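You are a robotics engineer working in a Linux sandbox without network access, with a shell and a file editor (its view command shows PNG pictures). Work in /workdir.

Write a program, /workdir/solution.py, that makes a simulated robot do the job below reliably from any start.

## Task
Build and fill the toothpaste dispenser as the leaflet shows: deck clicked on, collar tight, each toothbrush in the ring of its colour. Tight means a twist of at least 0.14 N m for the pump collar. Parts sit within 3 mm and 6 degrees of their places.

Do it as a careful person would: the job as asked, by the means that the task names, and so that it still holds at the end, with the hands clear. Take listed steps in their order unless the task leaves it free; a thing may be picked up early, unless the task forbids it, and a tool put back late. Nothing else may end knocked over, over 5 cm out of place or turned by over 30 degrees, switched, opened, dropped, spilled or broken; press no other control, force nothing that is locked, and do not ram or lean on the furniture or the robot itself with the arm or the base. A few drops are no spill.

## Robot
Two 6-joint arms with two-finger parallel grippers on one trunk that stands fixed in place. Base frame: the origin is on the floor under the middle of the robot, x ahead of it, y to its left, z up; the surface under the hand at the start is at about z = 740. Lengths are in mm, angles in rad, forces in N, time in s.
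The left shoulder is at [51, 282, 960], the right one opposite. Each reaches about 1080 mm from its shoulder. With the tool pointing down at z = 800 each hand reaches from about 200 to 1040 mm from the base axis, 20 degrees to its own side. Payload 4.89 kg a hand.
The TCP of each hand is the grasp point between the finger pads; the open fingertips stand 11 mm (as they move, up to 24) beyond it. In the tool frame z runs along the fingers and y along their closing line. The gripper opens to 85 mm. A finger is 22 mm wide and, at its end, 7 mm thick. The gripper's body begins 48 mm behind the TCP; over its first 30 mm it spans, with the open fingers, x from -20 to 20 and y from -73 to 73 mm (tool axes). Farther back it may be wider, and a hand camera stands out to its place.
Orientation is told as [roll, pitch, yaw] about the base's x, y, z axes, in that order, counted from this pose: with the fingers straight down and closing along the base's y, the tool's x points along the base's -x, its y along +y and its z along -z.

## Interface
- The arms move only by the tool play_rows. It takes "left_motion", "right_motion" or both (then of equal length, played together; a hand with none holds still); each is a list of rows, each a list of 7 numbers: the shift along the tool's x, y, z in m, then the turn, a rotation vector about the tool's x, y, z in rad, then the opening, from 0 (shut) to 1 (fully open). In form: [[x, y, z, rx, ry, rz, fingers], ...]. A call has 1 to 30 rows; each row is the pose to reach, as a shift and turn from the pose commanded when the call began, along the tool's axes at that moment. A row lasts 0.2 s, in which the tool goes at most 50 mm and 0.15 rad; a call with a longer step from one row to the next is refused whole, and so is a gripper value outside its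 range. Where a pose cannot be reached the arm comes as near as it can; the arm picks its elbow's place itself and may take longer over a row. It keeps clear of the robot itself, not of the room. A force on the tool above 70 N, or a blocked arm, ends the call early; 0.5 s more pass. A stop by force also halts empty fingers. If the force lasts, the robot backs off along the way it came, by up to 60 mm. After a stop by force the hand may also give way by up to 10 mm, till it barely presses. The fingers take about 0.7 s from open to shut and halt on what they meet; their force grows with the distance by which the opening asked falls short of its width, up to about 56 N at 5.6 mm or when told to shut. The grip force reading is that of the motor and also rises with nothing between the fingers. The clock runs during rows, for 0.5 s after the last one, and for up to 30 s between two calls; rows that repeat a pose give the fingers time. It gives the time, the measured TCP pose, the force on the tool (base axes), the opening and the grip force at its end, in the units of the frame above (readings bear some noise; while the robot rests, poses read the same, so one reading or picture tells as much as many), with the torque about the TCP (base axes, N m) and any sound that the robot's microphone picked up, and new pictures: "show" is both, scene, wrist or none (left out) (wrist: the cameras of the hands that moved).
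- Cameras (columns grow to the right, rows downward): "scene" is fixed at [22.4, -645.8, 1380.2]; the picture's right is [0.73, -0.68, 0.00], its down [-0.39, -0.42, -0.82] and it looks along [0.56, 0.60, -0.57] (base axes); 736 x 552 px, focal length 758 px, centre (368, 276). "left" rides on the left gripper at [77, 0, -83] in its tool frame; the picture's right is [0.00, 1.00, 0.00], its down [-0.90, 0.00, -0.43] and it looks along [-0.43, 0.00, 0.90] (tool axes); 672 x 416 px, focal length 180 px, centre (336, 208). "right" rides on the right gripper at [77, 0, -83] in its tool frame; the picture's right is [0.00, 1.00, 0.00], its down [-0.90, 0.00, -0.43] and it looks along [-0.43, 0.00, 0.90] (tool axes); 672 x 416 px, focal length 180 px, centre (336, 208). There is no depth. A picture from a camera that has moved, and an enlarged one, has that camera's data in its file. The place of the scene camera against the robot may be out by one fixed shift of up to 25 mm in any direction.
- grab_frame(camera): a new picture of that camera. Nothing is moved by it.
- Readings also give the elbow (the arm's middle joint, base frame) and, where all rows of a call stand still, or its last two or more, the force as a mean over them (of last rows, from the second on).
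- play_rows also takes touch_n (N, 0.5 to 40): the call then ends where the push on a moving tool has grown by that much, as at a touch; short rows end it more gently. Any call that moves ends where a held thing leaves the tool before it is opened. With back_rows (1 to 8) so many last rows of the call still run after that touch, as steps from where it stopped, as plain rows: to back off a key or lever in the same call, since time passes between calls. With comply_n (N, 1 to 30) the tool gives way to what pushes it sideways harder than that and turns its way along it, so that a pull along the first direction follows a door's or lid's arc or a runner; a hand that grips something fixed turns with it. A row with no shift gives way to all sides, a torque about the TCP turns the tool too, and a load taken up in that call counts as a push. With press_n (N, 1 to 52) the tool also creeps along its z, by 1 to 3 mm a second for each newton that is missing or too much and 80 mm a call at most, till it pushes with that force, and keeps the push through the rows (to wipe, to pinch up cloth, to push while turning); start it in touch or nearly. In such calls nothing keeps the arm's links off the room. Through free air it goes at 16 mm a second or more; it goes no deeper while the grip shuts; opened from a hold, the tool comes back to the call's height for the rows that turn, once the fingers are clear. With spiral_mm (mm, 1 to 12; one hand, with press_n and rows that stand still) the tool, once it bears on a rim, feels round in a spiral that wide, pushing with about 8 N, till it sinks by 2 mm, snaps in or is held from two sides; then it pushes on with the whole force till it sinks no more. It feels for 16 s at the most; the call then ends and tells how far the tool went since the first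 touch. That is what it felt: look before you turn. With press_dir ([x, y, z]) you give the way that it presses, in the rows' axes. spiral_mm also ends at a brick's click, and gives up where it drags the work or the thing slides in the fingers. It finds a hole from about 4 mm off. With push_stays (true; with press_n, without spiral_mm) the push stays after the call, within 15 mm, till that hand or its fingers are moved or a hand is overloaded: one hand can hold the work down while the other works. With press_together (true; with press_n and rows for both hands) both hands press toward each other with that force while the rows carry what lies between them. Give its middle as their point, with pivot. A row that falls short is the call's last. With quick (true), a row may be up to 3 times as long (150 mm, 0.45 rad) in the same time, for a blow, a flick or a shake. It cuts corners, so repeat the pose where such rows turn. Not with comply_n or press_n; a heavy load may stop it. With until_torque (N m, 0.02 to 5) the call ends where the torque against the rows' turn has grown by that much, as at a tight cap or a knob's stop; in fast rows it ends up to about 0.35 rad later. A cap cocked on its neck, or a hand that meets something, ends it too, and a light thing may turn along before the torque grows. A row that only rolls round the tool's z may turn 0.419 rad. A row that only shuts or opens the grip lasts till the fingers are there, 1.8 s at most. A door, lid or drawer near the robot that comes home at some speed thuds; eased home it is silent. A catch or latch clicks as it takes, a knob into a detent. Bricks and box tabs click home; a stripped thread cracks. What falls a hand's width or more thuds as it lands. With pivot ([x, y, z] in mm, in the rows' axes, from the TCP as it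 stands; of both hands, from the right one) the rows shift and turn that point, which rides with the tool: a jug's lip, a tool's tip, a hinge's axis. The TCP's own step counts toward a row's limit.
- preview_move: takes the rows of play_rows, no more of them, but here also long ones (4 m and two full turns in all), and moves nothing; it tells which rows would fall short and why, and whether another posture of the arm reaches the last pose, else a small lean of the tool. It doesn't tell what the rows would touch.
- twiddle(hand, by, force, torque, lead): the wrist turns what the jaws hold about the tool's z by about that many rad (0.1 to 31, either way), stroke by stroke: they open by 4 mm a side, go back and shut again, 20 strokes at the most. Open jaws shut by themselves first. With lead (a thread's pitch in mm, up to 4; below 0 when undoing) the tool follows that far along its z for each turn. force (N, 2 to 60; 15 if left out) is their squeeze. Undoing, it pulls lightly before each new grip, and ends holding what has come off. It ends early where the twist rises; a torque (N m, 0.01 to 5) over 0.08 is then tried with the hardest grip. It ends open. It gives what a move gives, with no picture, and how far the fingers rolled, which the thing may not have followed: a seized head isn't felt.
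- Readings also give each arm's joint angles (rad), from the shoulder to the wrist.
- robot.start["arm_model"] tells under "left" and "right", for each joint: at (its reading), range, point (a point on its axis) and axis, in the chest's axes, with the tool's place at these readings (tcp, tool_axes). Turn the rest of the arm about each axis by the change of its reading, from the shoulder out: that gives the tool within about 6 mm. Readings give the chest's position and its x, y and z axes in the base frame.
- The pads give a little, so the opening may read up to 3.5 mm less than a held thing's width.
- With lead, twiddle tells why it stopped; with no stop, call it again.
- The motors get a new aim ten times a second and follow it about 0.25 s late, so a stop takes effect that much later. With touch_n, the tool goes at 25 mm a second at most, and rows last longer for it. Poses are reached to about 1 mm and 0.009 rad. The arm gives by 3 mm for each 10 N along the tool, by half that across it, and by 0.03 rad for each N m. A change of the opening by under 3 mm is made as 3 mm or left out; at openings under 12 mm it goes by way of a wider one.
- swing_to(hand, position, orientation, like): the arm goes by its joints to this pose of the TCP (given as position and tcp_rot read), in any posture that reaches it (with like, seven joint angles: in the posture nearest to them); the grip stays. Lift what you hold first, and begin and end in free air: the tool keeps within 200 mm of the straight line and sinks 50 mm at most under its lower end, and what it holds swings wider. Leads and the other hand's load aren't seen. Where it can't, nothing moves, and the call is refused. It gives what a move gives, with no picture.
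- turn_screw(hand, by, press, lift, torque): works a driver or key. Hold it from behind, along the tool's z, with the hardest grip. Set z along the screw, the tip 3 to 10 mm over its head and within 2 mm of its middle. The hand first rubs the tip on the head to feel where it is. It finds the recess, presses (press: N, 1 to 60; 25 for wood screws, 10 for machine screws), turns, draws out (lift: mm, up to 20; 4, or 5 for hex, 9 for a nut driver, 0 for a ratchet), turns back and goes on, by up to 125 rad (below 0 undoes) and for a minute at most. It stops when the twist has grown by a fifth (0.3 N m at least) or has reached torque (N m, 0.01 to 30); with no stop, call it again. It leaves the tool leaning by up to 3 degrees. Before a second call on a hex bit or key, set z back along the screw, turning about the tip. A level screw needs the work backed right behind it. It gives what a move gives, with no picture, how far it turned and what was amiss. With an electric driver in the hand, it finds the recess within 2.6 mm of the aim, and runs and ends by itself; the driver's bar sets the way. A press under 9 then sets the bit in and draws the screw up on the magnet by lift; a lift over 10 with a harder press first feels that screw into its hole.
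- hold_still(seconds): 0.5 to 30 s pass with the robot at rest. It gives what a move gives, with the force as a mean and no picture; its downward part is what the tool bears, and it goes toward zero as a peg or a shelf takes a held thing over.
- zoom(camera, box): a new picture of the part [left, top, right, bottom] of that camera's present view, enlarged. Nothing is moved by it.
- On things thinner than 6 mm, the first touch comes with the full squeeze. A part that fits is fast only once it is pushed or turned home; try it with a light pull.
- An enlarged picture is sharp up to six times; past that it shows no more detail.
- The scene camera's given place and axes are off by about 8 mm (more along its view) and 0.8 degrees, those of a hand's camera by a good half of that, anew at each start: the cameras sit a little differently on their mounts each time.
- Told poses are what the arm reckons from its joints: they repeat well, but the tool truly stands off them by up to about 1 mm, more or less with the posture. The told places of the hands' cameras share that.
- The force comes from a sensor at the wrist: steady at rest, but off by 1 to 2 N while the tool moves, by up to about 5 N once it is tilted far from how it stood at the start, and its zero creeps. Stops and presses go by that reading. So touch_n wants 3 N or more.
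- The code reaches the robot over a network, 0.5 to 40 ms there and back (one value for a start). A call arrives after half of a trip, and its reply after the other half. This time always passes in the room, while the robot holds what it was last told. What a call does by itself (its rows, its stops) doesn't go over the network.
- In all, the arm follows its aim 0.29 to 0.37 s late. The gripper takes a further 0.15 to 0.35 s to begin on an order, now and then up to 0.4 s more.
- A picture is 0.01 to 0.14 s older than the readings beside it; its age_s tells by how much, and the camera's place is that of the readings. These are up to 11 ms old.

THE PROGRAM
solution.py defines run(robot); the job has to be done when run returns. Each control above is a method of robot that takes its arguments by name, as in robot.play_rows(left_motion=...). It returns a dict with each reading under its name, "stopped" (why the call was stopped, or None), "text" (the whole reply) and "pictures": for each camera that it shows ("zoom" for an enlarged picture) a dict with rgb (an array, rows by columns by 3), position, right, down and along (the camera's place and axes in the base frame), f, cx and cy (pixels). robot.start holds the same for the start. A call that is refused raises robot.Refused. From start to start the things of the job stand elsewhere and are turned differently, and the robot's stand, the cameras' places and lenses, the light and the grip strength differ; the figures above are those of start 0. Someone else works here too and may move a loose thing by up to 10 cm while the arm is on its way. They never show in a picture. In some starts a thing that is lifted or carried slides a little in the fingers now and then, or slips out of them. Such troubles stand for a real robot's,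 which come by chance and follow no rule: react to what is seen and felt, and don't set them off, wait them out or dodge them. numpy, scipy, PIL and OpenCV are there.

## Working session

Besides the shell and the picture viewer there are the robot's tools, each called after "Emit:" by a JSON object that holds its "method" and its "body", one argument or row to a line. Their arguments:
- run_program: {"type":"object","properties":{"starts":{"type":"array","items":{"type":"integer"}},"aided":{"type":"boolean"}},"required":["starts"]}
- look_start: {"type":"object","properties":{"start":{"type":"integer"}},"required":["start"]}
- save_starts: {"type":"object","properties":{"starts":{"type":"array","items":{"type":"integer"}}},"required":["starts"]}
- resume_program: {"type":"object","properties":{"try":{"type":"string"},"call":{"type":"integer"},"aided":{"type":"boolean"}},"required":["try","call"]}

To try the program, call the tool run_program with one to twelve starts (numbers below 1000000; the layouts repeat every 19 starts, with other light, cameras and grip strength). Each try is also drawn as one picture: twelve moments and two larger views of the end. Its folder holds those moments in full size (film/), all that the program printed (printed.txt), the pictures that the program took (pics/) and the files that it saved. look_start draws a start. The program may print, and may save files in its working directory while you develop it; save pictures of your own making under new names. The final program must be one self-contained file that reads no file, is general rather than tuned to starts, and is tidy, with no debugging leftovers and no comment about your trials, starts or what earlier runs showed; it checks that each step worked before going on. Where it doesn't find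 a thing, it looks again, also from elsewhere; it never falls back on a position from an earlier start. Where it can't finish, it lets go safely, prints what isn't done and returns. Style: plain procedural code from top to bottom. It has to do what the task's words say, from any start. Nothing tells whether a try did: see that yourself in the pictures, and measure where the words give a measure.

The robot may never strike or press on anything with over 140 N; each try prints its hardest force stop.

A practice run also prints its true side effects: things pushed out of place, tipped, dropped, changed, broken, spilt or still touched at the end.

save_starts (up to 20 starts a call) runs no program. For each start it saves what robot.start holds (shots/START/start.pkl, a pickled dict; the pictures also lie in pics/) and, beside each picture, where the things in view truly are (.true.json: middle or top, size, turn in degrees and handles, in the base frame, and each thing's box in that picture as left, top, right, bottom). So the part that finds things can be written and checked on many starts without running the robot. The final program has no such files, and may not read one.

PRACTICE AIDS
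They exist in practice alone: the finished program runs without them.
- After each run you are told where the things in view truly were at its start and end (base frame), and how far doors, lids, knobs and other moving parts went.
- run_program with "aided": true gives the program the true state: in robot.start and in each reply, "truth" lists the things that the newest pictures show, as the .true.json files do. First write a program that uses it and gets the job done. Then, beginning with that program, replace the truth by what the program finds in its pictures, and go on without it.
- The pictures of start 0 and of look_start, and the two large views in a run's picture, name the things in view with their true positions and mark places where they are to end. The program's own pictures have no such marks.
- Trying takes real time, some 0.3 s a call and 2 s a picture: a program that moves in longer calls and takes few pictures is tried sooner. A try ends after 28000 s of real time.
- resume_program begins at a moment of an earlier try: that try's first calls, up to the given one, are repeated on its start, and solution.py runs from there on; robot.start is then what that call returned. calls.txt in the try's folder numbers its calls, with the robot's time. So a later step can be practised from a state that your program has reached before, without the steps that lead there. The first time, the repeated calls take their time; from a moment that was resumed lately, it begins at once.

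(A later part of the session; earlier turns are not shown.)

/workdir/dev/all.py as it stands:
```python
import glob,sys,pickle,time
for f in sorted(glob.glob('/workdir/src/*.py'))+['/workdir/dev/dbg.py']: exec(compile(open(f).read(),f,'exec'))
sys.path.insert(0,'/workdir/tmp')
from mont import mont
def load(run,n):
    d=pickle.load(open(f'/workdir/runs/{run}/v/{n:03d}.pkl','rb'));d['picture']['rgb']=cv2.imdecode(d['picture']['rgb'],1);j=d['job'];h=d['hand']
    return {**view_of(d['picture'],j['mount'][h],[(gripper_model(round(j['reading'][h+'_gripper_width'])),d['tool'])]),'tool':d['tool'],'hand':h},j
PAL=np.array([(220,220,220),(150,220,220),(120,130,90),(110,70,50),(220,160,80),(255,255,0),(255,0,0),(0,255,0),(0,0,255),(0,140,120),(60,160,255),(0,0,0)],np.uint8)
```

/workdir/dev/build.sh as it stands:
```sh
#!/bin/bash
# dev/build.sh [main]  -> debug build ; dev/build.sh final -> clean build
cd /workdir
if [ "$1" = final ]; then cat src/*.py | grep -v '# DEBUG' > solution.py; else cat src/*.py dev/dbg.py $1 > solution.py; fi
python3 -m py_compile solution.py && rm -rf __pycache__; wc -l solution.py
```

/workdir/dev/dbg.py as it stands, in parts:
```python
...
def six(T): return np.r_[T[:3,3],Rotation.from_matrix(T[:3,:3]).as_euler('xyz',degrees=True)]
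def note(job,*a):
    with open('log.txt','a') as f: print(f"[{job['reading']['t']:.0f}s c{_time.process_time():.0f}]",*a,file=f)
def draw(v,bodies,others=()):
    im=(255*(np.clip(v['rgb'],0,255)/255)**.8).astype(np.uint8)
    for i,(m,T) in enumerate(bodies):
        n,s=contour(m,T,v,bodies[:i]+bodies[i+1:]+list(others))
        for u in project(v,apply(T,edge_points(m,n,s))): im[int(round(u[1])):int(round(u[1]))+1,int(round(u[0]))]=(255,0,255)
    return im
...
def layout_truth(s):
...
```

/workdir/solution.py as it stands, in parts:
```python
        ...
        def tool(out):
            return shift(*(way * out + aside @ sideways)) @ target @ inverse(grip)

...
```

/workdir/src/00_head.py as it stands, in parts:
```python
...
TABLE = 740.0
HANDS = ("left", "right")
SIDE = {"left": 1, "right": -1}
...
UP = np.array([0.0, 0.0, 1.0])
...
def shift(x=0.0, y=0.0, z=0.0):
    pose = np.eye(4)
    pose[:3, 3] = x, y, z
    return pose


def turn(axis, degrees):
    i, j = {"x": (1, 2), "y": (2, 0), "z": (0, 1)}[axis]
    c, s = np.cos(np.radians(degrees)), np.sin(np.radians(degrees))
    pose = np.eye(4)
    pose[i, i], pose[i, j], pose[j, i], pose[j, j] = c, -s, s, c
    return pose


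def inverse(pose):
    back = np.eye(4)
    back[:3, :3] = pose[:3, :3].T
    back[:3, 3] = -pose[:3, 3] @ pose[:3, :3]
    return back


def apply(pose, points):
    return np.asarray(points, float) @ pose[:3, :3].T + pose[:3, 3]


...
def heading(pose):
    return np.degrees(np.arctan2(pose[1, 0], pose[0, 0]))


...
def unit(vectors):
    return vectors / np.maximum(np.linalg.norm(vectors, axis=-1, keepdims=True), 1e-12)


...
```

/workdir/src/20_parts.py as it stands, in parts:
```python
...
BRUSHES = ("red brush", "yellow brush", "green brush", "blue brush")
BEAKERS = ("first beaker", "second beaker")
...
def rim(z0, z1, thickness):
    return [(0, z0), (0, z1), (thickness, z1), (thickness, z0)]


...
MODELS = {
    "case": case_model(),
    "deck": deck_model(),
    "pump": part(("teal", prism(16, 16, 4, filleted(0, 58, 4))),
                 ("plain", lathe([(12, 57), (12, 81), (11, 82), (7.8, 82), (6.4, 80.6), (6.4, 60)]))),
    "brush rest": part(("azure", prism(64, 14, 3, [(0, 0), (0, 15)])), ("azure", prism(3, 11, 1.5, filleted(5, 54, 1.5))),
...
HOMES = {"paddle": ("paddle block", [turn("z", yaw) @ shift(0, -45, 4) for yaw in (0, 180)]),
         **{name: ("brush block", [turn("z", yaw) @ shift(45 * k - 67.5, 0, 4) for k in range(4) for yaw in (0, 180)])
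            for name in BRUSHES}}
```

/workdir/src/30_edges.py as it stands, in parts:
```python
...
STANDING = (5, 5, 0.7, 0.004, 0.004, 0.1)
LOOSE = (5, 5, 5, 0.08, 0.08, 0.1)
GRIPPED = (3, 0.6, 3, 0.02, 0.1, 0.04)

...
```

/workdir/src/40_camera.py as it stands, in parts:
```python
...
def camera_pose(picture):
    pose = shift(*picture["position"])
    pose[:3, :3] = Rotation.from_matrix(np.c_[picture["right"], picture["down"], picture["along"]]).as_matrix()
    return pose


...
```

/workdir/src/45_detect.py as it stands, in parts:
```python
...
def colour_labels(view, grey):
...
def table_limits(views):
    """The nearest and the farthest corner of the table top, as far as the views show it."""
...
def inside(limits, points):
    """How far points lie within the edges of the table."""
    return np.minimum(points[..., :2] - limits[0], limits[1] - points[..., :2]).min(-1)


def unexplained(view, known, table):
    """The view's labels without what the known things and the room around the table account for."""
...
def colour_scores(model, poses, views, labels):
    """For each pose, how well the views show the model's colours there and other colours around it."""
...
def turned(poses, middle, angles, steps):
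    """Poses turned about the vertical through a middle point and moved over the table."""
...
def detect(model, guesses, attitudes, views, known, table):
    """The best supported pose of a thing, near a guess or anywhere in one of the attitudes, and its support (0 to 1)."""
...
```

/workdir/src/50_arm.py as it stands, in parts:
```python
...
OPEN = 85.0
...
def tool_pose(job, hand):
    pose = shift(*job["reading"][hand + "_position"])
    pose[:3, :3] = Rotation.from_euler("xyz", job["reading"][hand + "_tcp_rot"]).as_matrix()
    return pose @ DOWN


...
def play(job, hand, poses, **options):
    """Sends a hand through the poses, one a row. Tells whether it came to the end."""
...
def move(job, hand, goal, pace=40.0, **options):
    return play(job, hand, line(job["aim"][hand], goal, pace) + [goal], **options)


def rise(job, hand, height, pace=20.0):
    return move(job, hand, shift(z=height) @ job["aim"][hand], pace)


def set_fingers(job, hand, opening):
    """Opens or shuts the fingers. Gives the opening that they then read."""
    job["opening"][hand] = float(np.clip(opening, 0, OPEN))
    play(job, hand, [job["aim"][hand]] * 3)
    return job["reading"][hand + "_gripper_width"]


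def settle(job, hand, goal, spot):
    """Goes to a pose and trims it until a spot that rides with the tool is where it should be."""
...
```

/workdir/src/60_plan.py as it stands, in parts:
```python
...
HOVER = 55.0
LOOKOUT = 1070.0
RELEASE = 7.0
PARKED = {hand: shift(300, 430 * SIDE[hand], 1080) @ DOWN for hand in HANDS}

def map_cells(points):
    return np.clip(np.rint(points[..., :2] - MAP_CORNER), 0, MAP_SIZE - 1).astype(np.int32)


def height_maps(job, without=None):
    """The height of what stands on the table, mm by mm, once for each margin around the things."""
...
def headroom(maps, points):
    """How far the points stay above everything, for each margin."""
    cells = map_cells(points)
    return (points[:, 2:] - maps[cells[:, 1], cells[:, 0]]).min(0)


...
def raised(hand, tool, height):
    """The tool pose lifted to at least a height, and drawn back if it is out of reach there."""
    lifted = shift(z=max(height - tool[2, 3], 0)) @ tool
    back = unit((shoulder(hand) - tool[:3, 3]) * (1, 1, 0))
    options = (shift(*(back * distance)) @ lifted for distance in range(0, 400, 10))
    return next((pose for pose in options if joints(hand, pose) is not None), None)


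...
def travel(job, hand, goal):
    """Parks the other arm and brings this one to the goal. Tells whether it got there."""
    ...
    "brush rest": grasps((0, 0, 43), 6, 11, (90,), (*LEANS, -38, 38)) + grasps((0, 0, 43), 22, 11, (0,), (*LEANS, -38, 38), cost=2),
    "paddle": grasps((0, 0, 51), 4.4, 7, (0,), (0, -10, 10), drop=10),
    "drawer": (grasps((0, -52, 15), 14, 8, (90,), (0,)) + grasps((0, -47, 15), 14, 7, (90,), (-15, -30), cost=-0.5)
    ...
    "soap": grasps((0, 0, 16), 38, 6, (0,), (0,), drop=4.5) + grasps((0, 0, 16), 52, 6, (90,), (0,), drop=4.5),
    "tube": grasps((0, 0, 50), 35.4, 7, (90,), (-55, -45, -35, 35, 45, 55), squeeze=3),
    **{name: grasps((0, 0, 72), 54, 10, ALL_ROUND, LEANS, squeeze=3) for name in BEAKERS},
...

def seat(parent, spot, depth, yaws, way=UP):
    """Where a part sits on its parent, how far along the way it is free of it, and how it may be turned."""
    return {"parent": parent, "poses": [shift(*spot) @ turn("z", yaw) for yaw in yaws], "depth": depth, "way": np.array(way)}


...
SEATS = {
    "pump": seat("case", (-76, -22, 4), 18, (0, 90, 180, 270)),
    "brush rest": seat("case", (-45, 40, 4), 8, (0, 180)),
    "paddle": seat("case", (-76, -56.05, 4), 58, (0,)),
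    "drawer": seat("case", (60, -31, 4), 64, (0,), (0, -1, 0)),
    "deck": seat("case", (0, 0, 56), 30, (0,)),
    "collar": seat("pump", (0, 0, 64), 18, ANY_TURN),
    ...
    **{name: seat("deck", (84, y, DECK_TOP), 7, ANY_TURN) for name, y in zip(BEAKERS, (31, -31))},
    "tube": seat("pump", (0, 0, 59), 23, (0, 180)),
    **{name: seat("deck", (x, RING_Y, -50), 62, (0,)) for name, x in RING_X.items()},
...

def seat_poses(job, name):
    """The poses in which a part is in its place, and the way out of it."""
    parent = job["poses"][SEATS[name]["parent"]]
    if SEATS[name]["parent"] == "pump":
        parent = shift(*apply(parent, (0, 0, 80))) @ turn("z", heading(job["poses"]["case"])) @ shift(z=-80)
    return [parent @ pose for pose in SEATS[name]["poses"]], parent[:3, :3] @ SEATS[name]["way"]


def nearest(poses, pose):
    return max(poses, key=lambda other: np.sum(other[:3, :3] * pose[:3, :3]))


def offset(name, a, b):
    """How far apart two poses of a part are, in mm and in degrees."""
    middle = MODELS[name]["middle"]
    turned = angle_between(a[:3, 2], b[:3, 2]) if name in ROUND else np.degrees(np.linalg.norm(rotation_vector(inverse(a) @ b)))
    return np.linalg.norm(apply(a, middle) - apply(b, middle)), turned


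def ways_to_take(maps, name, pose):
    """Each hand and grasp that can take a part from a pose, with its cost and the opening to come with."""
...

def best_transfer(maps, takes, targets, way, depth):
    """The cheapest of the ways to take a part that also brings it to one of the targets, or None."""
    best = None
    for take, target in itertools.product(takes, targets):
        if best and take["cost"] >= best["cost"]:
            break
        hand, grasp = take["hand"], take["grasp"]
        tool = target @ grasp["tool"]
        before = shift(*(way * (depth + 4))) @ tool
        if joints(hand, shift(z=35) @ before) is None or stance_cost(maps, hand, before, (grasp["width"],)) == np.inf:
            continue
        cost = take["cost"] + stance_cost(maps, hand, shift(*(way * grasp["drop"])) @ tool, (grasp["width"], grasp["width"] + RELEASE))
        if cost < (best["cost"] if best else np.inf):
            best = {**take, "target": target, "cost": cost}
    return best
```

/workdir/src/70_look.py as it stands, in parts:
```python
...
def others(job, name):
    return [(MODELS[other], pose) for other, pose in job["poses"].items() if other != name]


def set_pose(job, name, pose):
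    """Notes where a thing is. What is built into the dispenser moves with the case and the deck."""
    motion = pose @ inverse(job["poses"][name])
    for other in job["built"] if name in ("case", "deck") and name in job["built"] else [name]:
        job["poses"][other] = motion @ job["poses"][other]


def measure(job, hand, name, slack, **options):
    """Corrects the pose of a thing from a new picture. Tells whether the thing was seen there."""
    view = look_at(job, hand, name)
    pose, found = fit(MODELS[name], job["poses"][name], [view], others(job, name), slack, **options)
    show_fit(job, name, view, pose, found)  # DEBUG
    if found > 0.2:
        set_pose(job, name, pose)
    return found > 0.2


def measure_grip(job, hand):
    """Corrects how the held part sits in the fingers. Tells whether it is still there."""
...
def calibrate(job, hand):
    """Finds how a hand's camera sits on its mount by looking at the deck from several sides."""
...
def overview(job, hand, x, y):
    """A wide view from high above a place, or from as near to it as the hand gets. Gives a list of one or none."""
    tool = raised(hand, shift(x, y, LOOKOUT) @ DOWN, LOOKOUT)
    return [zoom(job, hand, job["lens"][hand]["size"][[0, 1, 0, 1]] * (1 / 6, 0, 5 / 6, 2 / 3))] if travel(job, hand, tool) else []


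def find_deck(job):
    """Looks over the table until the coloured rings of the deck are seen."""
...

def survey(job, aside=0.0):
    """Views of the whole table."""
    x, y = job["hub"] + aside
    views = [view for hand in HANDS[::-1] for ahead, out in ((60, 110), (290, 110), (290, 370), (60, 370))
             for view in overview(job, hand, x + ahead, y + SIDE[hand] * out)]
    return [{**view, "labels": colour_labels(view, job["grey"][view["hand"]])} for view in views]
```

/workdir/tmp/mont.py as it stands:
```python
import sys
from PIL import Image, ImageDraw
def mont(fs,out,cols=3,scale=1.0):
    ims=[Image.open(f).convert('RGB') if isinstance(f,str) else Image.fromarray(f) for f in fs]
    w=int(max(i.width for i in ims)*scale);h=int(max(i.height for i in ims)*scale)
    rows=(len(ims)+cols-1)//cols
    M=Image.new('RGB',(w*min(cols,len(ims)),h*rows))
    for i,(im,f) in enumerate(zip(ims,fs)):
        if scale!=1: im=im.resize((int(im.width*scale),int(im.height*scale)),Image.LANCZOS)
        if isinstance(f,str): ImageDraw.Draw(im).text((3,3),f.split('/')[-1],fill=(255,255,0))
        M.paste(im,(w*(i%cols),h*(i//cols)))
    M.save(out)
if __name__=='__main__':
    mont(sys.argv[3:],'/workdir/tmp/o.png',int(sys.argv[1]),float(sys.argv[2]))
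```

```bash
cd /workdir; cat > tmp/d3.py <<'E'
exec(open('/workdir/dev/all.py').read())
ims=[]
for s in map(int,sys.argv[1:]):
    run=f'013_start{s}';L=open(f'runs/{run}/log.txt').read();n0=int(L.split('first survey pic')[1].split()[0]);G=layout_truth(s);t=time.time()
    V=[]
    for n in range(n0,len(glob.glob(f'runs/{run}/v/*.pkl'))+1):
        v,j=load(run,n);v['labels']=colour_labels(v,j['grey'][v['hand']]);V.append(v)
    tab=table_limits(V);job={'poses':{'deck':j['poses']['deck'],'case':G['case']}}
    n='leaflet'
    T,q=detect(MODELS[n],[],[shift(z=740)],V,others(job,n),tab)
    lab=[unexplained(v,others(job,n),tab) for v in V]
    print(s,six(T),q,colour_scores(MODELS[n],T[None],V,lab),tab.ravel(),six(G['case']))
    ims+=[draw(V[k],[(MODELS[n],T)]) for k in (0,1,5)]+[PAL[lab[1]]]
mont(ims,'tmp/o.png',2,.8)
E
python3 tmp/d3.py 14; python3 - <<'E'
import pickle
s=pickle.load(open('/workdir/shots/0/start.pkl','rb'))
m=s['arm_model']['left']
print({k:(v if k!='joints' else [j['range'] for j in v]) for k,v in m.items()} if isinstance(m,dict) else m)
E
```

```text
14 [ 823.11 -206.06  742.55    0.86   -0.33  -87.48] 0.2860397265022385 [0.72] [ 410. -840. 1105.  520.] [665. -69. 740.   0.   0.  93.]
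{'at': [0.0672, 0.24941, 0.0, 1.65161, 1.90101, 1.5708, 0.0672], 'range': [[-2.96706, 2.96706], [-1.65806, 1.95477], [0.0, 0.0], [0.03491, 2.86234], [-1.15192, 4.76475], [-2.96706, 2.96706], [-3.05433, 3.05433]], 'point': [[60.0, 420.0, 0.0], [50.7, 282.3, 0.0], [50.7, 282.3, 0.0], [164.2, 406.0, 411.8], [534.2, 381.1, 284.7], [525.7, 254.4, 284.7], [625.5, 247.7, 184.7]], 'axis': [[0.0, 0.0, -1.0], [0.0671, 0.9977, 0.0], [0.0, 0.0, 0.0], [0.0671, 0.9977, 0.0], [-0.0671, -0.9977, 0.0], [0.9977, -0.0671, 0.0], [0.0, 0.0, 1.0]], 'slides': [False, False, False, False, False, False, False], 'tcp': [625.5, 247.7, 42.7], 'tool_axes': [[-1.0, 0.0, 0.0], [0.0, 1.0, 0.0], [0.0, 0.0, -1.0]]}
```

View /workdir/tmp/o.png

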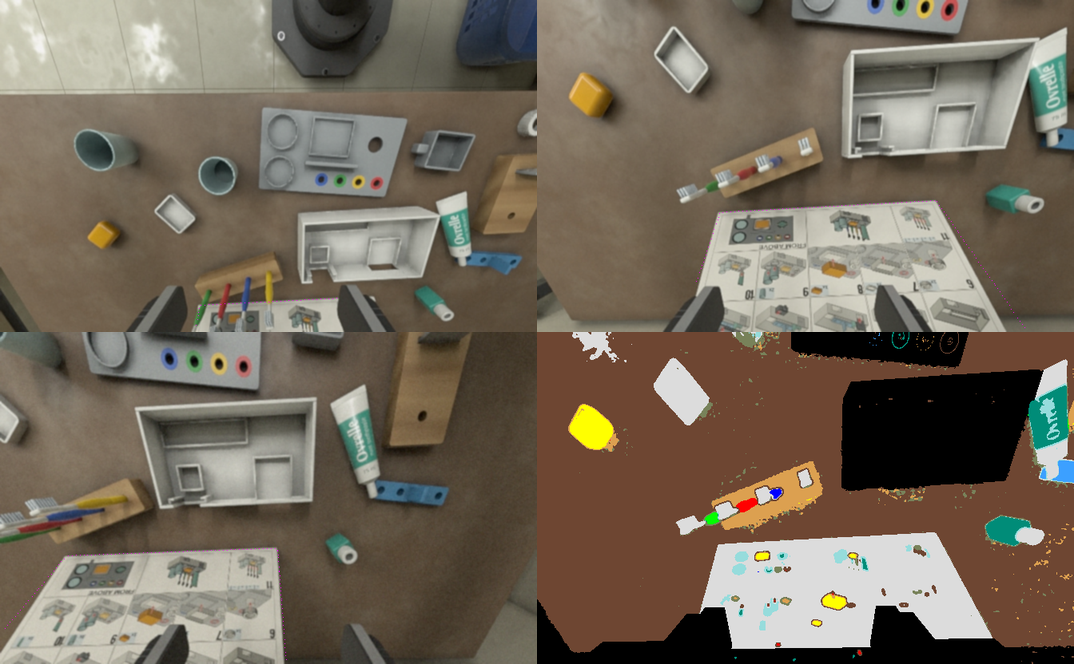

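```bash
cd /workdir; cp -r src /workdir/tmp/src_v1; python3 - <<'E'
import re
p='src/70_look.py';s=open(p).read()
s=s.replace('''    if found > 0.2:
        set_pose(job, name, pose)
    return found > 0.2
''','''    if found < 0.2:
        job["lost"].add(name)
        return False
    job["lost"].discard(name)
    set_pose(job, name, pose)
    return True
''')
i=s.index('def survey(')
s=s[:i]+'''def survey(job, spots):
    """Wide views, with their colours labelled, from above each of the (hand, x, y) spots."""
    views = [view for hand, x, y in spots if not job["held"][hand] for view in overview(job, hand, x, y)]
    return [{**view, "labels": colour_labels(view, job["grey"][view["hand"]])} for view in views]


def all_over(job, aside=0.0):
    x, y = job["hub"] + aside
    return [(hand, x + ahead, y + SIDE[hand] * out) for hand in HANDS[::-1]
            for ahead, out in ((60, 110), (290, 110), (290, 370), (60, 370))]


def identify(job, name, views):
    """Finds a thing in wide views. Tells whether it is there."""
    block, homes = HOMES.get(name, (None, []))
    guesses = [job["poses"][block] @ pose for pose in homes if block in job["poses"]]
    attitudes = [shift(z=TABLE) @ attitude for attitude in ATTITUDES.get(name, [np.eye(4)])]
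    moving = [name]
    if name in job["built"]:
        attitudes, moving = [shift(z=job["poses"][name][2, 3])], job["built"]
    known = [(MODELS[other], pose) for other, pose in job["poses"].items() if other not in moving]
    pose, support = detect(MODELS[name], guesses, attitudes, views, known, job["table"])
    note(job, "identify", name, round(support, 2), pose is not None and six(pose))  # DEBUG
    if support < (0.04 if name == "leaflet" else 0.1):
        return False
    job["poses"].setdefault(name, pose)
    job["lost"].discard(name)
    set_pose(job, name, pose)
    return True


def take_stock(job):
    """Finds the table and all that is on it. Gives the names of the things that were not found."""
    missing, views = SEARCH_ORDER, []
    job["hub"] = job["poses"]["deck"][:2, 3]
    for aside in (0, -90, 90):
        if missing:
            views += survey(job, all_over(job, aside))
            job["table"] = table_limits(views)
            missing = [name for name in missing if not identify(job, name, views)]
    return missing


def find_again(job, name):
    """Looks for a thing around where it was, then all over the table. Tells whether it was found."""
    x, y, _ = apply(job["poses"][name], MODELS[name]["middle"])
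    hand = min(HANDS, key=lambda hand: (job["held"][hand] is not None, -SIDE[hand] * y))
    around = [(hand, x + ahead, y + aside) for ahead, aside in ((40, -90), (220, 0), (40, 90))]
    return any(identify(job, name, survey(job, spots)) for spots in (around, all_over(job), all_over(job, 90)))
'''
open(p,'w').write(s)

p='src/20_parts.py';s=open(p).read()
s+='''ATTITUDES = {"tube": [shift(z=13) @ turn("x", 96.3) @ shift(z=-77.5)], **{name: [] for name in HOMES}}
SEARCH_ORDER = ("case", "leaflet", "paddle block", "brush block", "paddle", *BRUSHES, *BEAKERS,
                "tube", "pump", "brush rest", "soap", "drawer", "soap holder", "collar")

'''
open(p,'w').write(s)

p='src/60_plan.py';s=open(p).read()
s=s.replace('430 * SIDE[hand], 1080)','430 * SIDE[hand], 1130)')
s=s.replace('''def seat(parent, spot, depth, yaws, way=UP):
    """Where a part sits on its parent, how far along the way it is free of it, and how it may be turned."""
    return {"parent": parent, "poses": [shift(*spot) @ turn("z", yaw) for yaw in yaws], "depth": depth, "way": np.array(way)}
''','''def seat_on(parent, spot, depth, yaws, way=UP, push=0):
    """A part's place on its parent: how far along the way it is free of it, how it may be turned, what push it needs."""
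    return {"parent": parent, "poses": [shift(*spot) @ turn("z", yaw) for yaw in yaws], "depth": depth,
            "way": np.array(way), "push": push}
''').replace('seat("','seat_on("')
s=s.replace('18, (0, 90, 180, 270))','18, (0, 90, 180, 270), push=48)').replace('(0, 0, 56), 30, (0,))','(0, 0, 56), 30, (0,), push=48)').replace('23, (0, 180))','23, (0, 180), push=30)')
s=s.replace('(60, -31, 4)','(60, -31, 4.4)')
s=s.replace('''def seat_poses(job, name):
    """The poses in which a part is in its place, and the way out of it."""
    parent = job["poses"][SEATS[name]["parent"]]
    if SEATS[name]["parent"] == "pump":
        parent = shift(*apply(parent, (0, 0, 80))) @ turn("z", heading(job["poses"]["case"])) @ shift(z=-80)
    return [parent @ pose for pose in SEATS[name]["poses"]], parent[:3, :3] @ SEATS[name]["way"]
''','''def seat_poses(job, seat):
    """The poses in which a part is in a seat, and the way out of it."""
    parent = job["poses"].get(seat["parent"], np.eye(4))
    if seat["parent"] == "pump":
        parent = shift(*apply(parent, (0, 0, 80))) @ turn("z", heading(job["poses"]["case"])) @ shift(z=-80)
    return [parent @ pose for pose in seat["poses"]], parent[:3, :3] @ seat["way"]
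''')
s=s.replace('(-55, -45, -35, 35, 45, 55), squeeze=3)','(-55, -45, -35, 35, 45, 55, 0), squeeze=7)')
s=s.replace('(0, -10, 10), drop=10)','(0, -10, 10), drop=12)')
s=s.replace('''def best_transfer(maps, takes, targets, way, depth):
    """The cheapest of the ways to take a part that also brings it to one of the targets, or None."""
    best = None
''','''def best_transfer(job, maps, takes, seat):
    """The cheapest of the ways to take a part that also brings it into a seat, or None."""
    (targets, way), best = seat_poses(job, seat), None
''').replace('(way * (depth + 4))','(way * (seat["depth"] + 4))').replace('{**take, "target": target, "cost": cost}','{**take, "seat": seat, "target": target, "cost": cost}')
s+='''

def drawer_lane(job):
    """Dots on the table in front of the case where the drawer and the fingers pass."""
    grid = np.meshgrid(np.arange(22, 99, 4), np.arange(-170, -64, 4), [0])
    return apply(job["poses"]["case"], np.stack(grid, axis=-1).reshape(-1, 3))


def free_spots(job, maps, name, attitude):
    """Poses on the bare table for a part in a given attitude and turn, the nearest first."""
    model, lane = MODELS[name], map_cells(drawer_lane(job))
    taken = (maps[:, :, -1] > TABLE + 0.5).astype(np.uint8)
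    cv2.fillConvexPoly(taken, cv2.convexHull(lane), 1)
    space = cv2.distanceTransform(1 - taken, cv2.DIST_L2, 3)
    spots = np.stack(np.meshgrid(*[np.arange(*limits, 15) for limits in job["table"].T], [0]), axis=-1).reshape(-1, 3)
    middle = apply(attitude, model["middle"]) * (1, 1, 0)
    outlines = spots[:, None] + apply(attitude, np.r_[model["extremes"], model["dots"][:80]]) - middle
    cells = map_cells(outlines)
    room = space[cells[..., 1], cells[..., 0]].min(1)
    detour = sum(np.linalg.norm((spots - job["poses"][other][:3, 3])[:, :2], axis=1) for other in (name, "case"))
    cost = np.where((room > 6) & (inside(job["table"], outlines).min(1) > 15), detour - 4 * np.minimum(room, 35), np.inf)
    while cost.min() < np.inf:
        spot = spots[cost.argmin()]
        cost[np.linalg.norm(spots - spot, axis=1) < 100] = np.inf
        yield shift(*(spot - middle + TABLE * UP)) @ attitude


def best_stopover(job, maps, name, takes):
    """The cheapest way to put a part down on the table so that it can go to its seat from there, or None."""
    attitude, best = ATTITUDES.get(name, [np.eye(4)])[:1], None
    options = [free_spots(job, maps, name, turn("z", yaw) @ pose) for yaw in range(0, 360, 45) for pose in attitude]
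    for rank, poses in enumerate(itertools.islice(itertools.zip_longest(*options), 8)):
        for pose in poses:
            first = pose is not None and best_transfer(job, maps, takes, {**seat_on(None, (0, 0, 0), 5, ()), "poses": [pose]})
            second = first and best_transfer(job, maps, ways_to_take(maps, name, pose), SEATS[name])
            if second and (not best or first["cost"] + second["cost"] < best["cost"]):
                best = {**first, "cost": first["cost"] + second["cost"]}
        if best and best["cost"] < 5 * (rank + 1):
            break
    return best
'''
open(p,'w').write(s)
E
cat > src/80_handle.py <<'E'


# ---------------------------------------------------------------- taking and placing

GIVE = np.array([0.15, 0.15, 0.3])
SEARCH = [np.zeros(2)] * 2 + [radius * np.array([np.cos(angle), np.sin(angle)])
                              for radius, count in ((0.6, 5), (1.3, 8)) for angle in np.arange(count) * 2.4]


def force_on(job, hand):
    return np.array(job["reading"][hand + "_contact_force"])


def ease_off(job, hand, idle):
    """Takes the load off a hand until its force reads as it did when idle."""
    for _ in range(4):
        job["aim"][hand] = tool = tool_pose(job, hand)
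        load = (force_on(job, hand) - idle) @ tool[:3, :3]
        if np.linalg.norm(load) < 2.5:
            return
        move(job, hand, tool @ shift(*(load * GIVE)), 8)


def press(job, hand, way, force, idle):
    """Pushes firmly against the way, then eases off."""
    play(job, hand, [job["aim"][hand]] * 15, press_n=force, comply_n=3, press_dir=(-way @ job["aim"][hand][:3, :3]).tolist())
    note(job, "pressed", job["reading"]["text"][:300], force_on(job, hand))  # DEBUG
    ease_off(job, hand, idle)


def let_go(job, hand):
    """Opens the fingers a little and lifts the hand off."""
    name, grip = job["held"][hand]
    job["poses"][name], job["held"][hand] = tool_pose(job, hand) @ grip, None
    set_fingers(job, hand, job["reading"][hand + "_gripper_width"] + RELEASE + 1)
    rise(job, hand, 30, 10)
    job["opening"][hand] = OPEN
    rise(job, hand, 25, 8)


def take(job, name, plan):
    """Grips a part and lifts it. Tells whether the hand holds it."""
    hand, grasp, planned = plan["hand"], plan["grasp"], job["poses"][name]
    slack = LOOSE if name in ATTITUDES else STANDING
    if not (travel(job, hand, shift(z=HOVER) @ planned @ grasp["tool"]) and measure(job, hand, name, slack)):
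        return False
    if offset(name, planned, job["poses"][name])[0] > 6:
        return False
    planned = job["poses"][name]
    set_fingers(job, hand, plan["opening"])
    move(job, hand, shift(z=30) @ planned @ grasp["tool"])
    if (move(job, hand, planned @ grasp["tool"], 4, touch_n=6) and measure(job, hand, name, slack)
            and offset(name, planned, job["poses"][name])[0] < 3):
        width = set_fingers(job, hand, grasp["width"] - grasp["squeeze"])
        note(job, "gripped", name, width, job["reading"][hand + "_gripper_force"], force_on(job, hand))  # DEBUG
        if abs(width - grasp["width"] + 1) < 3.5:
            job["held"][hand] = name, inverse(tool_pose(job, hand)) @ job["poses"][name]
            rise(job, hand, HOVER, 12)
            if measure_grip(job, hand):
                return True
            job["held"][hand] = None
        set_fingers(job, hand, plan["opening"])
    job["lost"].add(name)
    rise(job, hand, HOVER)
    set_fingers(job, hand, OPEN)
    return False


def measure_seat(job, hand, seat):
    """Corrects the pose of what a seat belongs to. Tells whether it is where it was."""
    if seat["parent"] not in job["built"]:
        return True
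    if not measure(job, hand, "deck" if "deck" in job["built"] else "case", STANDING):
        return False
    if seat["parent"] not in ("case", "deck"):
        measure(job, hand, seat["parent"], SEATED)
        job["lost"].discard(seat["parent"])
    return True


def remaining(job, hand, plan):
    """The tool pose that puts the held part in its seat, the way out of the seat, and how far out the part is."""
    targets, way = seat_poses(job, plan["seat"])
    target, grip = nearest(targets, plan["target"]), job["held"][hand][1]
    return target @ inverse(grip), way, (tool_pose(job, hand) @ grip - target)[:3, 3] @ way


def feel_in(job, hand, plan):
    """Feels the held part into its seat, trying a little aside where it meets the rim. Tells whether it went in."""
    seat, drop, name = plan["seat"], plan["grasp"]["drop"] * (plan["seat"]["parent"] is not None), job["held"][hand][0]
    left = seat["depth"]
    for aside in SEARCH:
        if not (measure_grip(job, hand) and (name == "deck" or measure_seat(job, hand, seat))):
            return False
        goal, way, _ = remaining(job, hand, plan)
        across = unit(np.cross(way, goal[:3, 1]))
        goal = shift(*(aside @ [across, np.cross(way, across)])) @ goal
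        settle(job, hand, shift(*(way * (left + 2.5))) @ goal, job["held"][hand][1][:3, 3])
        idle, start = force_on(job, hand), job["aim"][hand]
        length = left + 2.5 - (drop or -1.5)
        steps = [step for k, step in enumerate(np.arange(1.2, length, 1.2)) if step < 5 or step > length - 5 or k % 3 == 0]
        play(job, hand, [shift(*(-way * step)) @ start for step in [*steps, length]], touch_n=5)
        left = remaining(job, hand, plan)[2]
        note(job, "insert", name, aside, "left", round(left, 2), force_on(job, hand) - idle)  # DEBUG
        if seat["push"] and left < seat["depth"] - 2:
            press(job, hand, way, seat["push"], idle)
            if not measure_grip(job, hand):
                return False
            left = remaining(job, hand, plan)[2]
            note(job, "left", left)  # DEBUG
        if left < drop + 2 + 6 * (name == "collar"):
            return True
        move(job, hand, shift(*(2.5 * way)) @ job["aim"][hand])
    return False


def bring(job, name, plan):
    """Carries the held part to the mouth of its seat. Tells whether it got there."""
    hand = plan["hand"]
    if name == "deck" and plan["seat"]["parent"]:
        ahead = job["poses"]["case"][:3, 1] * np.sign(job["poses"]["case"][0, 1])
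        if not (travel(job, hand, shift(*(70 * UP - 120 * ahead)) @ remaining(job, hand, plan)[0]) and measure_seat(job, hand, plan["seat"])):
            return False
    goal, way, _ = remaining(job, hand, plan)
    return travel(job, hand, shift(*(way * (plan["seat"]["depth"] + 5) + 10 * UP)) @ goal)


def transfer(job, name, plan):
    """Takes a part and puts it into the seat of a plan. Tells whether it is there."""
    hand = plan["hand"]
    note(job, "=== transfer", name, hand, round(plan["cost"], 1), plan["opening"], six(plan["grasp"]["tool"]), plan["seat"]["parent"])  # DEBUG
    if not take(job, name, plan):
        return False
    if not (bring(job, name, plan) and feel_in(job, hand, plan)):
        raise SystemError("held")  # DEBUG
    if name == "collar":
        tighten(job, hand)
    let_go(job, hand)
    target = job["poses"][name] = nearest(seat_poses(job, plan["seat"])[0], plan["target"])
    measure(job, hand, name, LOOSE)
    note(job, "placed", name, offset(name, job["poses"][name], target))  # DEBUG
    if plan["seat"]["parent"]:
        job["poses"][name] = target
    return True


def tighten(job, hand):
    for _ in range(3):
        job["reading"] = job["robot"].twiddle(hand=hand, by=12, force=25, torque=0.2, lead=2)
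        note(job, job["reading"]["text"])  # DEBUG
    job["aim"][hand] = tool_pose(job, hand)


def in_the_way(job):
    """The loose parts that lie where the drawer has to pass."""
    return [name for name in SEATS if name != "drawer" and name not in job["built"]
            and headroom(height_maps({"poses": {name: job["poses"][name]}}), drawer_lane(job))[1] < -2]


def move_part(job, name, for_good=True):
    """Brings a part into its seat, or else only out of the way. Tells whether that worked."""
    for _ in range(6):
        if not all(find_again(job, other) for other in list(job["lost"])):
            return False
        maps = height_maps(job, name)
        takes = ways_to_take(maps, name, job["poses"][name])
        direct = for_good and best_transfer(job, maps, takes, SEATS[name])
        plan = direct or best_stopover(job, maps, name, takes)
        if not plan:
            note(job, "no plan", name, len(takes))  # DEBUG
            return False
        if transfer(job, name, plan) and (direct or not for_good):
            return True
    return False
E
cat > src/90_run.py <<'E'


# ---------------------------------------------------------------- the whole job

def new_job(robot):
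    job = {"robot": robot, "reading": robot.start, "poses": {}, "built": ["case"], "lost": set(),
           "held": dict.fromkeys(HANDS), "opening": dict.fromkeys(HANDS, OPEN), "aim": {},
           "mount": dict.fromkeys(HANDS, np.eye(4)), "lens": {}, "grey": {}}
    for hand in HANDS:
        picture = robot.grab_frame(camera=hand)["pictures"][hand]
        job["aim"][hand] = tool_pose(job, hand)
        job["lens"][hand] = {"place": inverse(job["aim"][hand]) @ camera_pose(picture), "f": picture["f"],
                             "centre": np.array([picture["cx"], picture["cy"]]), "size": np.array(picture["rgb"].shape[1::-1])}
    return job


def get_ready(job):
    """Calibrates the cameras and finds all things. Gives what went wrong, or None."""
    for hand in HANDS:
        move(job, hand, raised(hand, job["aim"][hand], LOOKOUT))
    for hand in HANDS:
        if not any((attempt == 0 and "deck" in job["poses"] or find_deck(job)) and calibrate(job, hand) for attempt in range(3)):
            return "the deck was not found"
    missing = take_stock(job)
    return "not found: " + ", ".join(missing) if missing else None


def build(job):
    """Puts the parts in, in the order of the leaflet. Gives what went wrong, or None."""
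    for name in SEATS:
        if name in job["built"]: continue  # DEBUG
        checkpoint(job, name)  # DEBUG
        if name == "drawer" and not all(move_part(job, other, for_good=False) for other in in_the_way(job)):
            return "the drawer's way could not be cleared"
        if not move_part(job, name):
            return f"the {name} could not be put in"
        job["built"].append(name)
    return None


def run(robot):
    job = new_job(robot)
    if restore(job): globals()["get_ready"] = lambda job: None  # DEBUG
    trouble = get_ready(job) or build(job)
    for hand in HANDS:
        travel(job, hand, PARKED[hand])
    print(trouble or "The dispenser is built and filled.")
E
sed -i 's/^GRIPPED = /SEATED = (0.8, 0.8, 0.2, 0.002, 0.002, 0.01)\nGRIPPED = /' src/30_edges.py
cat >> dev/dbg.py <<'E'
RESUME=None
def checkpoint(job,name):
    j={k:v for k,v in job.items() if k not in('robot','reading')}
    _os.makedirs('cp',exist_ok=True);_pickle.dump(j,open(f'cp/{name}.pkl','wb'));note(job,'## checkpoint',name,'t',job['reading']['t'])
def restore(job):
    if not RESUME: return False
    job.update(_pickle.load(open(f'/workdir/runs/{RESUME[0]}/cp/{RESUME[1]}.pkl','rb')));return True
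E
echo > dev/none.py; dev/build.sh dev/none.py; head -c 1500 runs/013_start2/calls.txt
```

```text
1409 solution.py
1 0.1 s grab_frame
2 0.1 s grab_frame
3 1.4 s play_rows
4 2.7 s play_rows
5 6.2 s play_rows
6 9.0 s play_rows
7 9.0 s zoom
8 14.2 s play_rows
9 14.2 s zoom
10 17.8 s play_rows
11 17.8 s zoom
12 21.3 s play_rows
13 21.4 s zoom
14 24.9 s play_rows
15 24.9 s zoom
16 28.5 s play_rows
17 28.5 s zoom
18 32.0 s play_rows
19 32.1 s zoom
20 35.6 s play_rows
21 35.6 s zoom
22 41.2 s play_rows
23 44.2 s play_rows
24 49.4 s play_rows
25 50.9 s play_rows
26 50.9 s zoom
27 54.5 s play_rows
28 54.5 s zoom
29 58.0 s play_rows
30 58.1 s zoom
31 61.6 s play_rows
32 61.6 s zoom
33 65.2 s play_rows
34 65.2 s zoom
35 68.8 s play_rows
36 68.8 s zoom
37 72.4 s play_rows
38 72.4 s zoom
39 78.0 s play_rows
40 79.4 s play_rows
41 79.5 s zoom
42 83.0 s play_rows
43 83.0 s zoom
44 86.6 s play_rows
45 86.6 s zoom
46 90.2 s play_rows
47 90.2 s zoom
48 94.6 s play_rows
49 99.7 s play_rows
50 102.0 s play_rows
51 102.0 s zoom
52 105.6 s play_rows
53 105.6 s zoom
54 109.2 s play_rows
55 109.2 s zoom
56 112.7 s play_rows
57 112.8 s zoom
```

```bash
cd /workdir; cat > tmp/p1.py <<'E'
exec(open('/workdir/dev/all.py').read())
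for s in (map(int,sys.argv[1:]) if sys.argv[1:] else range(19)):
    P=layout_truth(s);job=dict(poses=P,built=['case']);out=[];t=time.time()
    x0=min(p[0,3] for p in P.values())-70;job['table']=np.array([[x0,-650],[x0+700,550]])
    for name in SEATS:
        if name not in P: out.append(name+'?');P[name]=seat_poses(job,SEATS[name])[0][0];continue
        if name=='drawer':
            for n in SEATS: P.setdefault(n,shift(1200,0,740))
            for o in in_the_way(job):
                maps=height_maps(job,o);pl=best_stopover(job,maps,o,ways_to_take(maps,o,P[o]))
                out.append(f"[{o} {pl and pl['hand'][0]+str(round(pl['cost']))+str(six(pl['target'])[[0,1,5]].round())}]")
                if pl: P[o]=pl['target']
        maps=height_maps(job,name);tk=ways_to_take(maps,name,P[name])
        plan=best_transfer(job,maps,tk,SEATS[name])
        if not plan: pl=best_stopover(job,maps,name,tk)
        out.append(f"{name[:3]}:{plan['hand'][0]}{plan['cost']:.0f}" if plan else f'{name.upper()}({len(tk)},{pl and round(pl["cost"])})')
        P[name]=seat_poses(job,SEATS[name])[0][0];job['built'].append(name)
    print(s,' '.join(out),round(time.time()-t))
E
python3 tmp/p1.py
```

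```text
0 pum:l1 bru:l1 pad:l4 dra:l3 dec:l0 col:l1 soa:r0 soa:r0 fir:r0 sec:r0 TUBE(0,None) red:r1 yel:r2 gre:r1 blu:r1 5
1 pum:l0 bru:l1 pad:l4 [deck l0[804. 115.   0.]] [soap r0[ 459. -185.   90.]] dra:l3 dec:l0 col:l1 soa:r0 soa:r0 fir:r0 sec:r0 tub:l6 red:r1 yel:r2 gre:r1 blu:r1 6
2 pum:l0 bru:l4 pad:l4 [deck r3[ 964. -260.   90.]] dra:r4 dec:r2 col:l1 soa:r0 soa:r0 fir:r0 sec:r0 tub:l5 red:r1 yel:r2 gre:r1 blu:r1 4
3 pum:l0 bru:l1 pad:l4 [deck r0[774.  85.   0.]] dra:l3 dec:l0 col:l1 soa:r0 soa:r0 fir:r0 sec:r0 tub:l5 red:r0 yel:r2 gre:r1 blu:r1 5
4 pum:r0 bru:l1 pad:l4 [deck r0[840. -50. 180.]] dra:l3 dec:r0 col:l1 soa:r0 soa:r0 fir:r0 sec:r0 tub:l5 red:r1 yel:r2 gre:r1 blu:r1 4
5 pum:l0 bru:l0 pad:l4 [deck l0[ 749. -110.  -90.]] [second beaker r0[ 449. -155.   90.]] dra:l3 dec:r0 col:l1 soa:r0 soa:r0 fir:r0 sec:r0 TUBE(0,None) red:r1 yel:r2 gre:r1 blu:r1 10
6 pum:l1 bru:l1 pad:l4 [deck l1[747. 175.   0.]] dra:l3 dec:l0 col:l1 soa:r0 soa:r0 fir:r0 sec:r0 tub:l5 red:r1 yel:r2 gre:r1 blu:r1 4
7 pum:l1 bru:l1 pad:l4 [deck l0[590. 145.  45.]] dra:l4 dec:l0 col:l1 soa:r0 soa:r0 fir:r0 sec:r0 tub:l5 red:r2 yel:r3 gre:r2 blu:r1 4
8 pum:l0 bru:l1 pad:l4 [deck r0[610.  55.   0.]] dra:l3 dec:l0 col:l1 soa:r0 soa:r0 fir:r0 sec:r0 tub:l6 red:r0 yel:r2 gre:r1 blu:r1 5
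9 pum:l7 bru:r2 pad:r6 dra:r4 dec:r0 col:r1 soa:r0 soa:r0 fir:r0 sec:r0 TUBE(0,None) red:r1 YELLOW BRUSH(5,None) gre:r2 blu:r2 4
10 pum:l0 bru:l1 pad:l4 [deck r0[698. 130.   0.]] dra:l3 dec:l0 col:l1 soa:r0 soa:r0 fir:r0 sec:r0 tub:l5 red:r1 yel:r2 gre:r1 blu:r1 5
11 pum:r1 bru:l1 pad:l4 [deck l2[917. 160. 135.]] dra:l3 dec:l1 col:l1 soa:r0 soa:r0 fir:r0 sec:r0 tub:l5 red:r1 yel:r2 gre:r2 blu:r1 4
12 pum:l0 bru:l1 pad:l4 [deck r1[ 915. -170.   90.]] dra:l3 dec:r0 col:l1 soa:r0 soa:r0 fir:r0 sec:r0 tub:l5 red:r0 yel:r2 gre:r1 blu:r1 4
13 pum:l1 bru:l2 PADDLE(6,None) dra:l4 dec:r0 col:l3 soa:r1 soa:r0 fir:r0 sec:r0 tub:l5 red:r1 yel:r2 gre:r1 blu:r1 4
14 pum:l0 bru:l0 pad:l4 dra:l3 dec:r0 col:l1 soa:r0 soa:r0 fir:r0 sec:r0 TUBE(0,None) red:r1 yel:r2 gre:r1 blu:r2 4
15 pum:l0 bru:l1 pad:l4 [deck r0[547.  85. -90.]] DRAWER(0,None) dec:l0 col:l1 soa:r1 soa:r0 fir:r0 sec:r0 tub:l5 red:r1 yel:r2 gre:r1 blu:r1 5
16 pum:l0 bru:l1 pad:l5 dra:l4 dec:r0 col:l1 soa:r0 soa:r0 fir:r0 sec:r0 tub:l8 red:r1 yel:r2 gre:r2 blu:r1 4
17 pum:l0 bru:l0 pad:l4 [deck l0[886. 190.   0.]] dra:l3 dec:l0 col:l1 soa:r0 soa:r0 fir:l0 sec:r0 tub:l5 red:r1 yel:r2 gre:r1 blu:r1 4
18 pum:l0 bru:l1 pad:l4 [deck l0[549. 265.   0.]] dra:l3 dec:l0 col:l1 soa:r1 soa:r0 fir:r0 sec:r0 tub:l6 red:r0 yel:r2 gre:r1 blu:r1 4
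```

Emit:
{"method": "run_program", "body": {
  "starts": [2,3,7],
  "aided": true
}}

```text
start 2: the program crashed; ended at 113 s after 57 calls; force stops 0; side effects: none; picture: runs/014_start2/film.png
truly, at the start (base frame, mm): dispenser case middle [777.0, -165.0, 771.0], turned -97.0 degrees; brush rest middle [984.0, 40.0, 767.0], turned 56.0 degrees; paste pump middle [632.0, 351.0, 781.0], turned 151.0 degrees; push paddle middle [709.0, 263.0, 772.0], turned -99.0 degrees; floss drawer middle [761.0, 18.0, 755.0], turned -93.0 degrees; mint toothpaste middle [651.0, 84.0, 753.0], turned -11.0 degrees; red toothbrush middle [814.0, -427.0, 837.0], turned -72.0 degrees; yellow toothbrush middle [786.0, -342.0, 837.0], turned -72.0 degrees; green toothbrush middle [828.0, -470.0, 837.0], turned -72.0 degrees; blue toothbrush middle [800.0, -385.0, 837.0], turned -72.0 degrees; small beaker middle [850.0, -596.0, 779.0], turned -15.0 degrees; small beaker middle [688.0, -471.0, 779.0], turned 66.0 degrees; soap holder middle [562.0, -434.0, 748.0], turned 17.0 degrees; amber soap middle [659.0, -387.0, 752.0], turned -26.0 degrees; top deck middle [606.0, -143.0, 756.0], turned -93.0 degrees; pump collar middle [554.0, 68.0, 748.0], turned -39.0 degrees
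truly, at the end (base frame, mm): dispenser case middle [777.0, -165.0, 771.0], turned -97.0 degrees; brush rest middle [984.0, 40.0, 767.0], turned 56.0 degrees; paste pump middle [632.0, 351.0, 781.0], turned 151.0 degrees; push paddle middle [709.0, 263.0, 772.0], turned -99.0 degrees; floss drawer middle [761.0, 18.0, 755.0], turned -93.0 degrees; mint toothpaste middle [651.0, 84.0, 753.0], turned -11.0 degrees; red toothbrush middle [814.0, -427.0, 837.0], turned -72.0 degrees; yellow toothbrush middle [786.0, -342.0, 837.0], turned -72.0 degrees; green toothbrush middle [828.0, -470.0, 837.0], turned -72.0 degrees; blue toothbrush middle [800.0, -385.0, 837.0], turned -72.0 degrees; small beaker middle [850.0, -596.0, 779.0], turned -15.0 degrees; small beaker middle [688.0, -471.0, 779.0], turned 66.0 degrees; soap holder middle [562.0, -434.0, 748.0], turned 17.0 degrees; amber soap middle [659.0, -387.0, 752.0], turned -26.0 degrees; top deck middle [606.0, -143.0, 756.0], turned -93.0 degrees; pump collar middle [554.0, 68.0, 748.0], turned -39.0 degrees
Traceback (most recent call last):
  File "solution.py", line 1351, in run
    trouble = get_ready(job) or build(job)
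              ~~~~~~~~~^^^^^
  File "solution.py", line 1331, in get_ready
    missing = take_stock(job)
  File "solution.py", line 1124, in take_stock
    missing = [name for name in missing if not identify(job, name, views)]
                                               ~~~~~~~~^^^^^^^^^^^^^^^^^^
  File "solution.py", line 1104, in identify
    attitudes, moving = [shift(z=job["poses"][name][2, 3])], job["built"]
                                 ~~~~~~~~~~~~^^^^^^
KeyError: 'case'

start 3: the program crashed; ended at 106 s after 55 calls; force stops 0; side effects: none; picture: runs/014_start3/film.png
truly, at the start (base frame, mm): dispenser case middle [638.0, -153.0, 771.0], turned -103.0 degrees; brush rest middle [605.0, 45.0, 767.0], turned 21.0 degrees; paste pump middle [793.0, 148.0, 781.0], turned -79.0 degrees; push paddle middle [486.0, 281.0, 772.0], turned -112.0 degrees; floss drawer middle [448.0, 94.0, 755.0], turned -105.0 degrees; mint toothpaste middle [753.0, 236.0, 753.0], turned -126.0 degrees; red toothbrush middle [626.0, -488.0, 837.0], turned -88.0 degrees; yellow toothbrush middle [623.0, -398.0, 837.0], turned -88.0 degrees; green toothbrush middle [628.0, -533.0, 837.0], turned -88.0 degrees; blue toothbrush middle [625.0, -443.0, 837.0], turned -88.0 degrees; small beaker middle [424.0, -533.0, 779.0], turned 4.0 degrees; small beaker middle [528.0, -466.0, 779.0], turned 159.0 degrees; soap holder middle [426.0, -402.0, 748.0], turned 148.0 degrees; amber soap middle [490.0, -320.0, 752.0], turned -29.0 degrees; top deck middle [449.0, -107.0, 756.0], turned -88.0 degrees; pump collar middle [583.0, 116.0, 748.0], turned -90.0 degrees
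truly, at the end (base frame, mm): dispenser case middle [638.0, -153.0, 771.0], turned -103.0 degrees; brush rest middle [605.0, 45.0, 767.0], turned 21.0 degrees; paste pump middle [793.0, 148.0, 781.0], turned -79.0 degrees; push paddle middle [486.0, 281.0, 772.0], turned -112.0 degrees; floss drawer middle [448.0, 94.0, 755.0], turned -105.0 degrees; mint toothpaste middle [753.0, 236.0, 753.0], turned -126.0 degrees; red toothbrush middle [626.0, -488.0, 837.0], turned -88.0 degrees; yellow toothbrush middle [623.0, -398.0, 837.0], turned -88.0 degrees; green toothbrush middle [628.0, -533.0, 837.0], turned -88.0 degrees; blue toothbrush middle [625.0, -443.0, 837.0], turned -88.0 degrees; small beaker middle [424.0, -533.0, 779.0], turned 4.0 degrees; small beaker middle [528.0, -466.0, 779.0], turned 159.0 degrees; soap holder middle [426.0, -402.0, 748.0], turned 148.0 degrees; amber soap middle [490.0, -320.0, 752.0], turned -29.0 degrees; top deck middle [449.0, -107.0, 756.0], turned -88.0 degrees; pump collar middle [583.0, 116.0, 748.0], turned -90.0 degrees
Traceback (most recent call last):
  File "solution.py", line 1351, in run
    trouble = get_ready(job) or build(job)
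              ~~~~~~~~~^^^^^
  File "solution.py", line 1331, in get_ready
    missing = take_stock(job)
  File "solution.py", line 1124, in take_stock
    missing = [name for name in missing if not identify(job, name, views)]
                                               ~~~~~~~~^^^^^^^^^^^^^^^^^^
  File "solution.py", line 1104, in identify
    attitudes, moving = [shift(z=job["poses"][name][2, 3])], job["built"]
                                 ~~~~~~~~~~~~^^^^^^
KeyError: 'case'

start 7: the program crashed; ended at 111 s after 56 calls; force stops 0; side effects: none; picture: runs/014_start7/film.png
truly, at the start (base frame, mm): dispenser case middle [757.0, 11.0, 771.0], turned -112.0 degrees; brush rest middle [811.0, 406.0, 767.0], turned 144.0 degrees; paste pump middle [615.0, 252.0, 781.0], turned 48.0 degrees; push paddle middle [610.0, 425.0, 772.0], turned -90.0 degrees; floss drawer middle [512.0, 249.0, 755.0], turned -26.0 degrees; mint toothpaste middle [521.0, 490.0, 753.0], turned 172.0 degrees; red toothbrush middle [779.0, -265.0, 837.0], turned -81.0 degrees; yellow toothbrush middle [764.0, -176.0, 837.0], turned -81.0 degrees; green toothbrush middle [786.0, -309.0, 837.0], turned -81.0 degrees; blue toothbrush middle [772.0, -220.0, 837.0], turned -81.0 degrees; small beaker middle [917.0, -400.0, 779.0], turned 161.0 degrees; small beaker middle [920.0, -275.0, 779.0], turned 178.0 degrees; soap holder middle [563.0, -368.0, 748.0], turned -90.0 degrees; amber soap middle [569.0, -261.0, 752.0], turned -168.0 degrees; top deck middle [556.0, 39.0, 756.0], turned -87.0 degrees; pump collar middle [817.0, 231.0, 748.0], turned 152.0 degrees
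truly, at the end (base frame, mm): dispenser case middle [757.0, 11.0, 771.0], turned -112.0 degrees; brush rest middle [811.0, 406.0, 767.0], turned 144.0 degrees; paste pump middle [615.0, 252.0, 781.0], turned 48.0 degrees; push paddle middle [610.0, 425.0, 772.0], turned -90.0 degrees; floss drawer middle [512.0, 249.0, 755.0], turned -26.0 degrees; mint toothpaste middle [521.0, 490.0, 753.0], turned 172.0 degrees; red toothbrush middle [779.0, -265.0, 837.0], turned -81.0 degrees; yellow toothbrush middle [764.0, -176.0, 837.0], turned -81.0 degrees; green toothbrush middle [786.0, -309.0, 837.0], turned -81.0 degrees; blue toothbrush middle [772.0, -220.0, 837.0], turned -81.0 degrees; small beaker middle [917.0, -400.0, 779.0], turned 161.0 degrees; small beaker middle [920.0, -275.0, 779.0], turned 178.0 degrees; soap holder middle [563.0, -368.0, 748.0], turned -90.0 degrees; amber soap middle [569.0, -261.0, 752.0], turned -168.0 degrees; top deck middle [556.0, 39.0, 756.0], turned -87.0 degrees; pump collar middle [817.0, 231.0, 748.0], turned 152.0 degrees
Traceback (most recent call last):
  File "solution.py", line 1351, in run
    trouble = get_ready(job) or build(job)
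              ~~~~~~~~~^^^^^
  File "solution.py", line 1331, in get_ready
    missing = take_stock(job)
  File "solution.py", line 1124, in take_stock
    missing = [name for name in missing if not identify(job, name, views)]
                                               ~~~~~~~~^^^^^^^^^^^^^^^^^^
  File "solution.py", line 1104, in identify
    attitudes, moving = [shift(z=job["poses"][name][2, 3])], job["built"]
                                 ~~~~~~~~~~~~^^^^^^
KeyError: 'case'
```

```bash
cd /workdir; sed -i 's/"built": \["case"\]/"built": []/; s/^    for name in SEATS:$/    job["built"] = job["built"] or ["case"]\n    for name in SEATS:/' src/90_run.py; dev/build.sh dev/none.py; python3 -m pyflakes solution.py 2>&1 | head
```

```text
1410 solution.py
python3.13: No module named pyflakes
```

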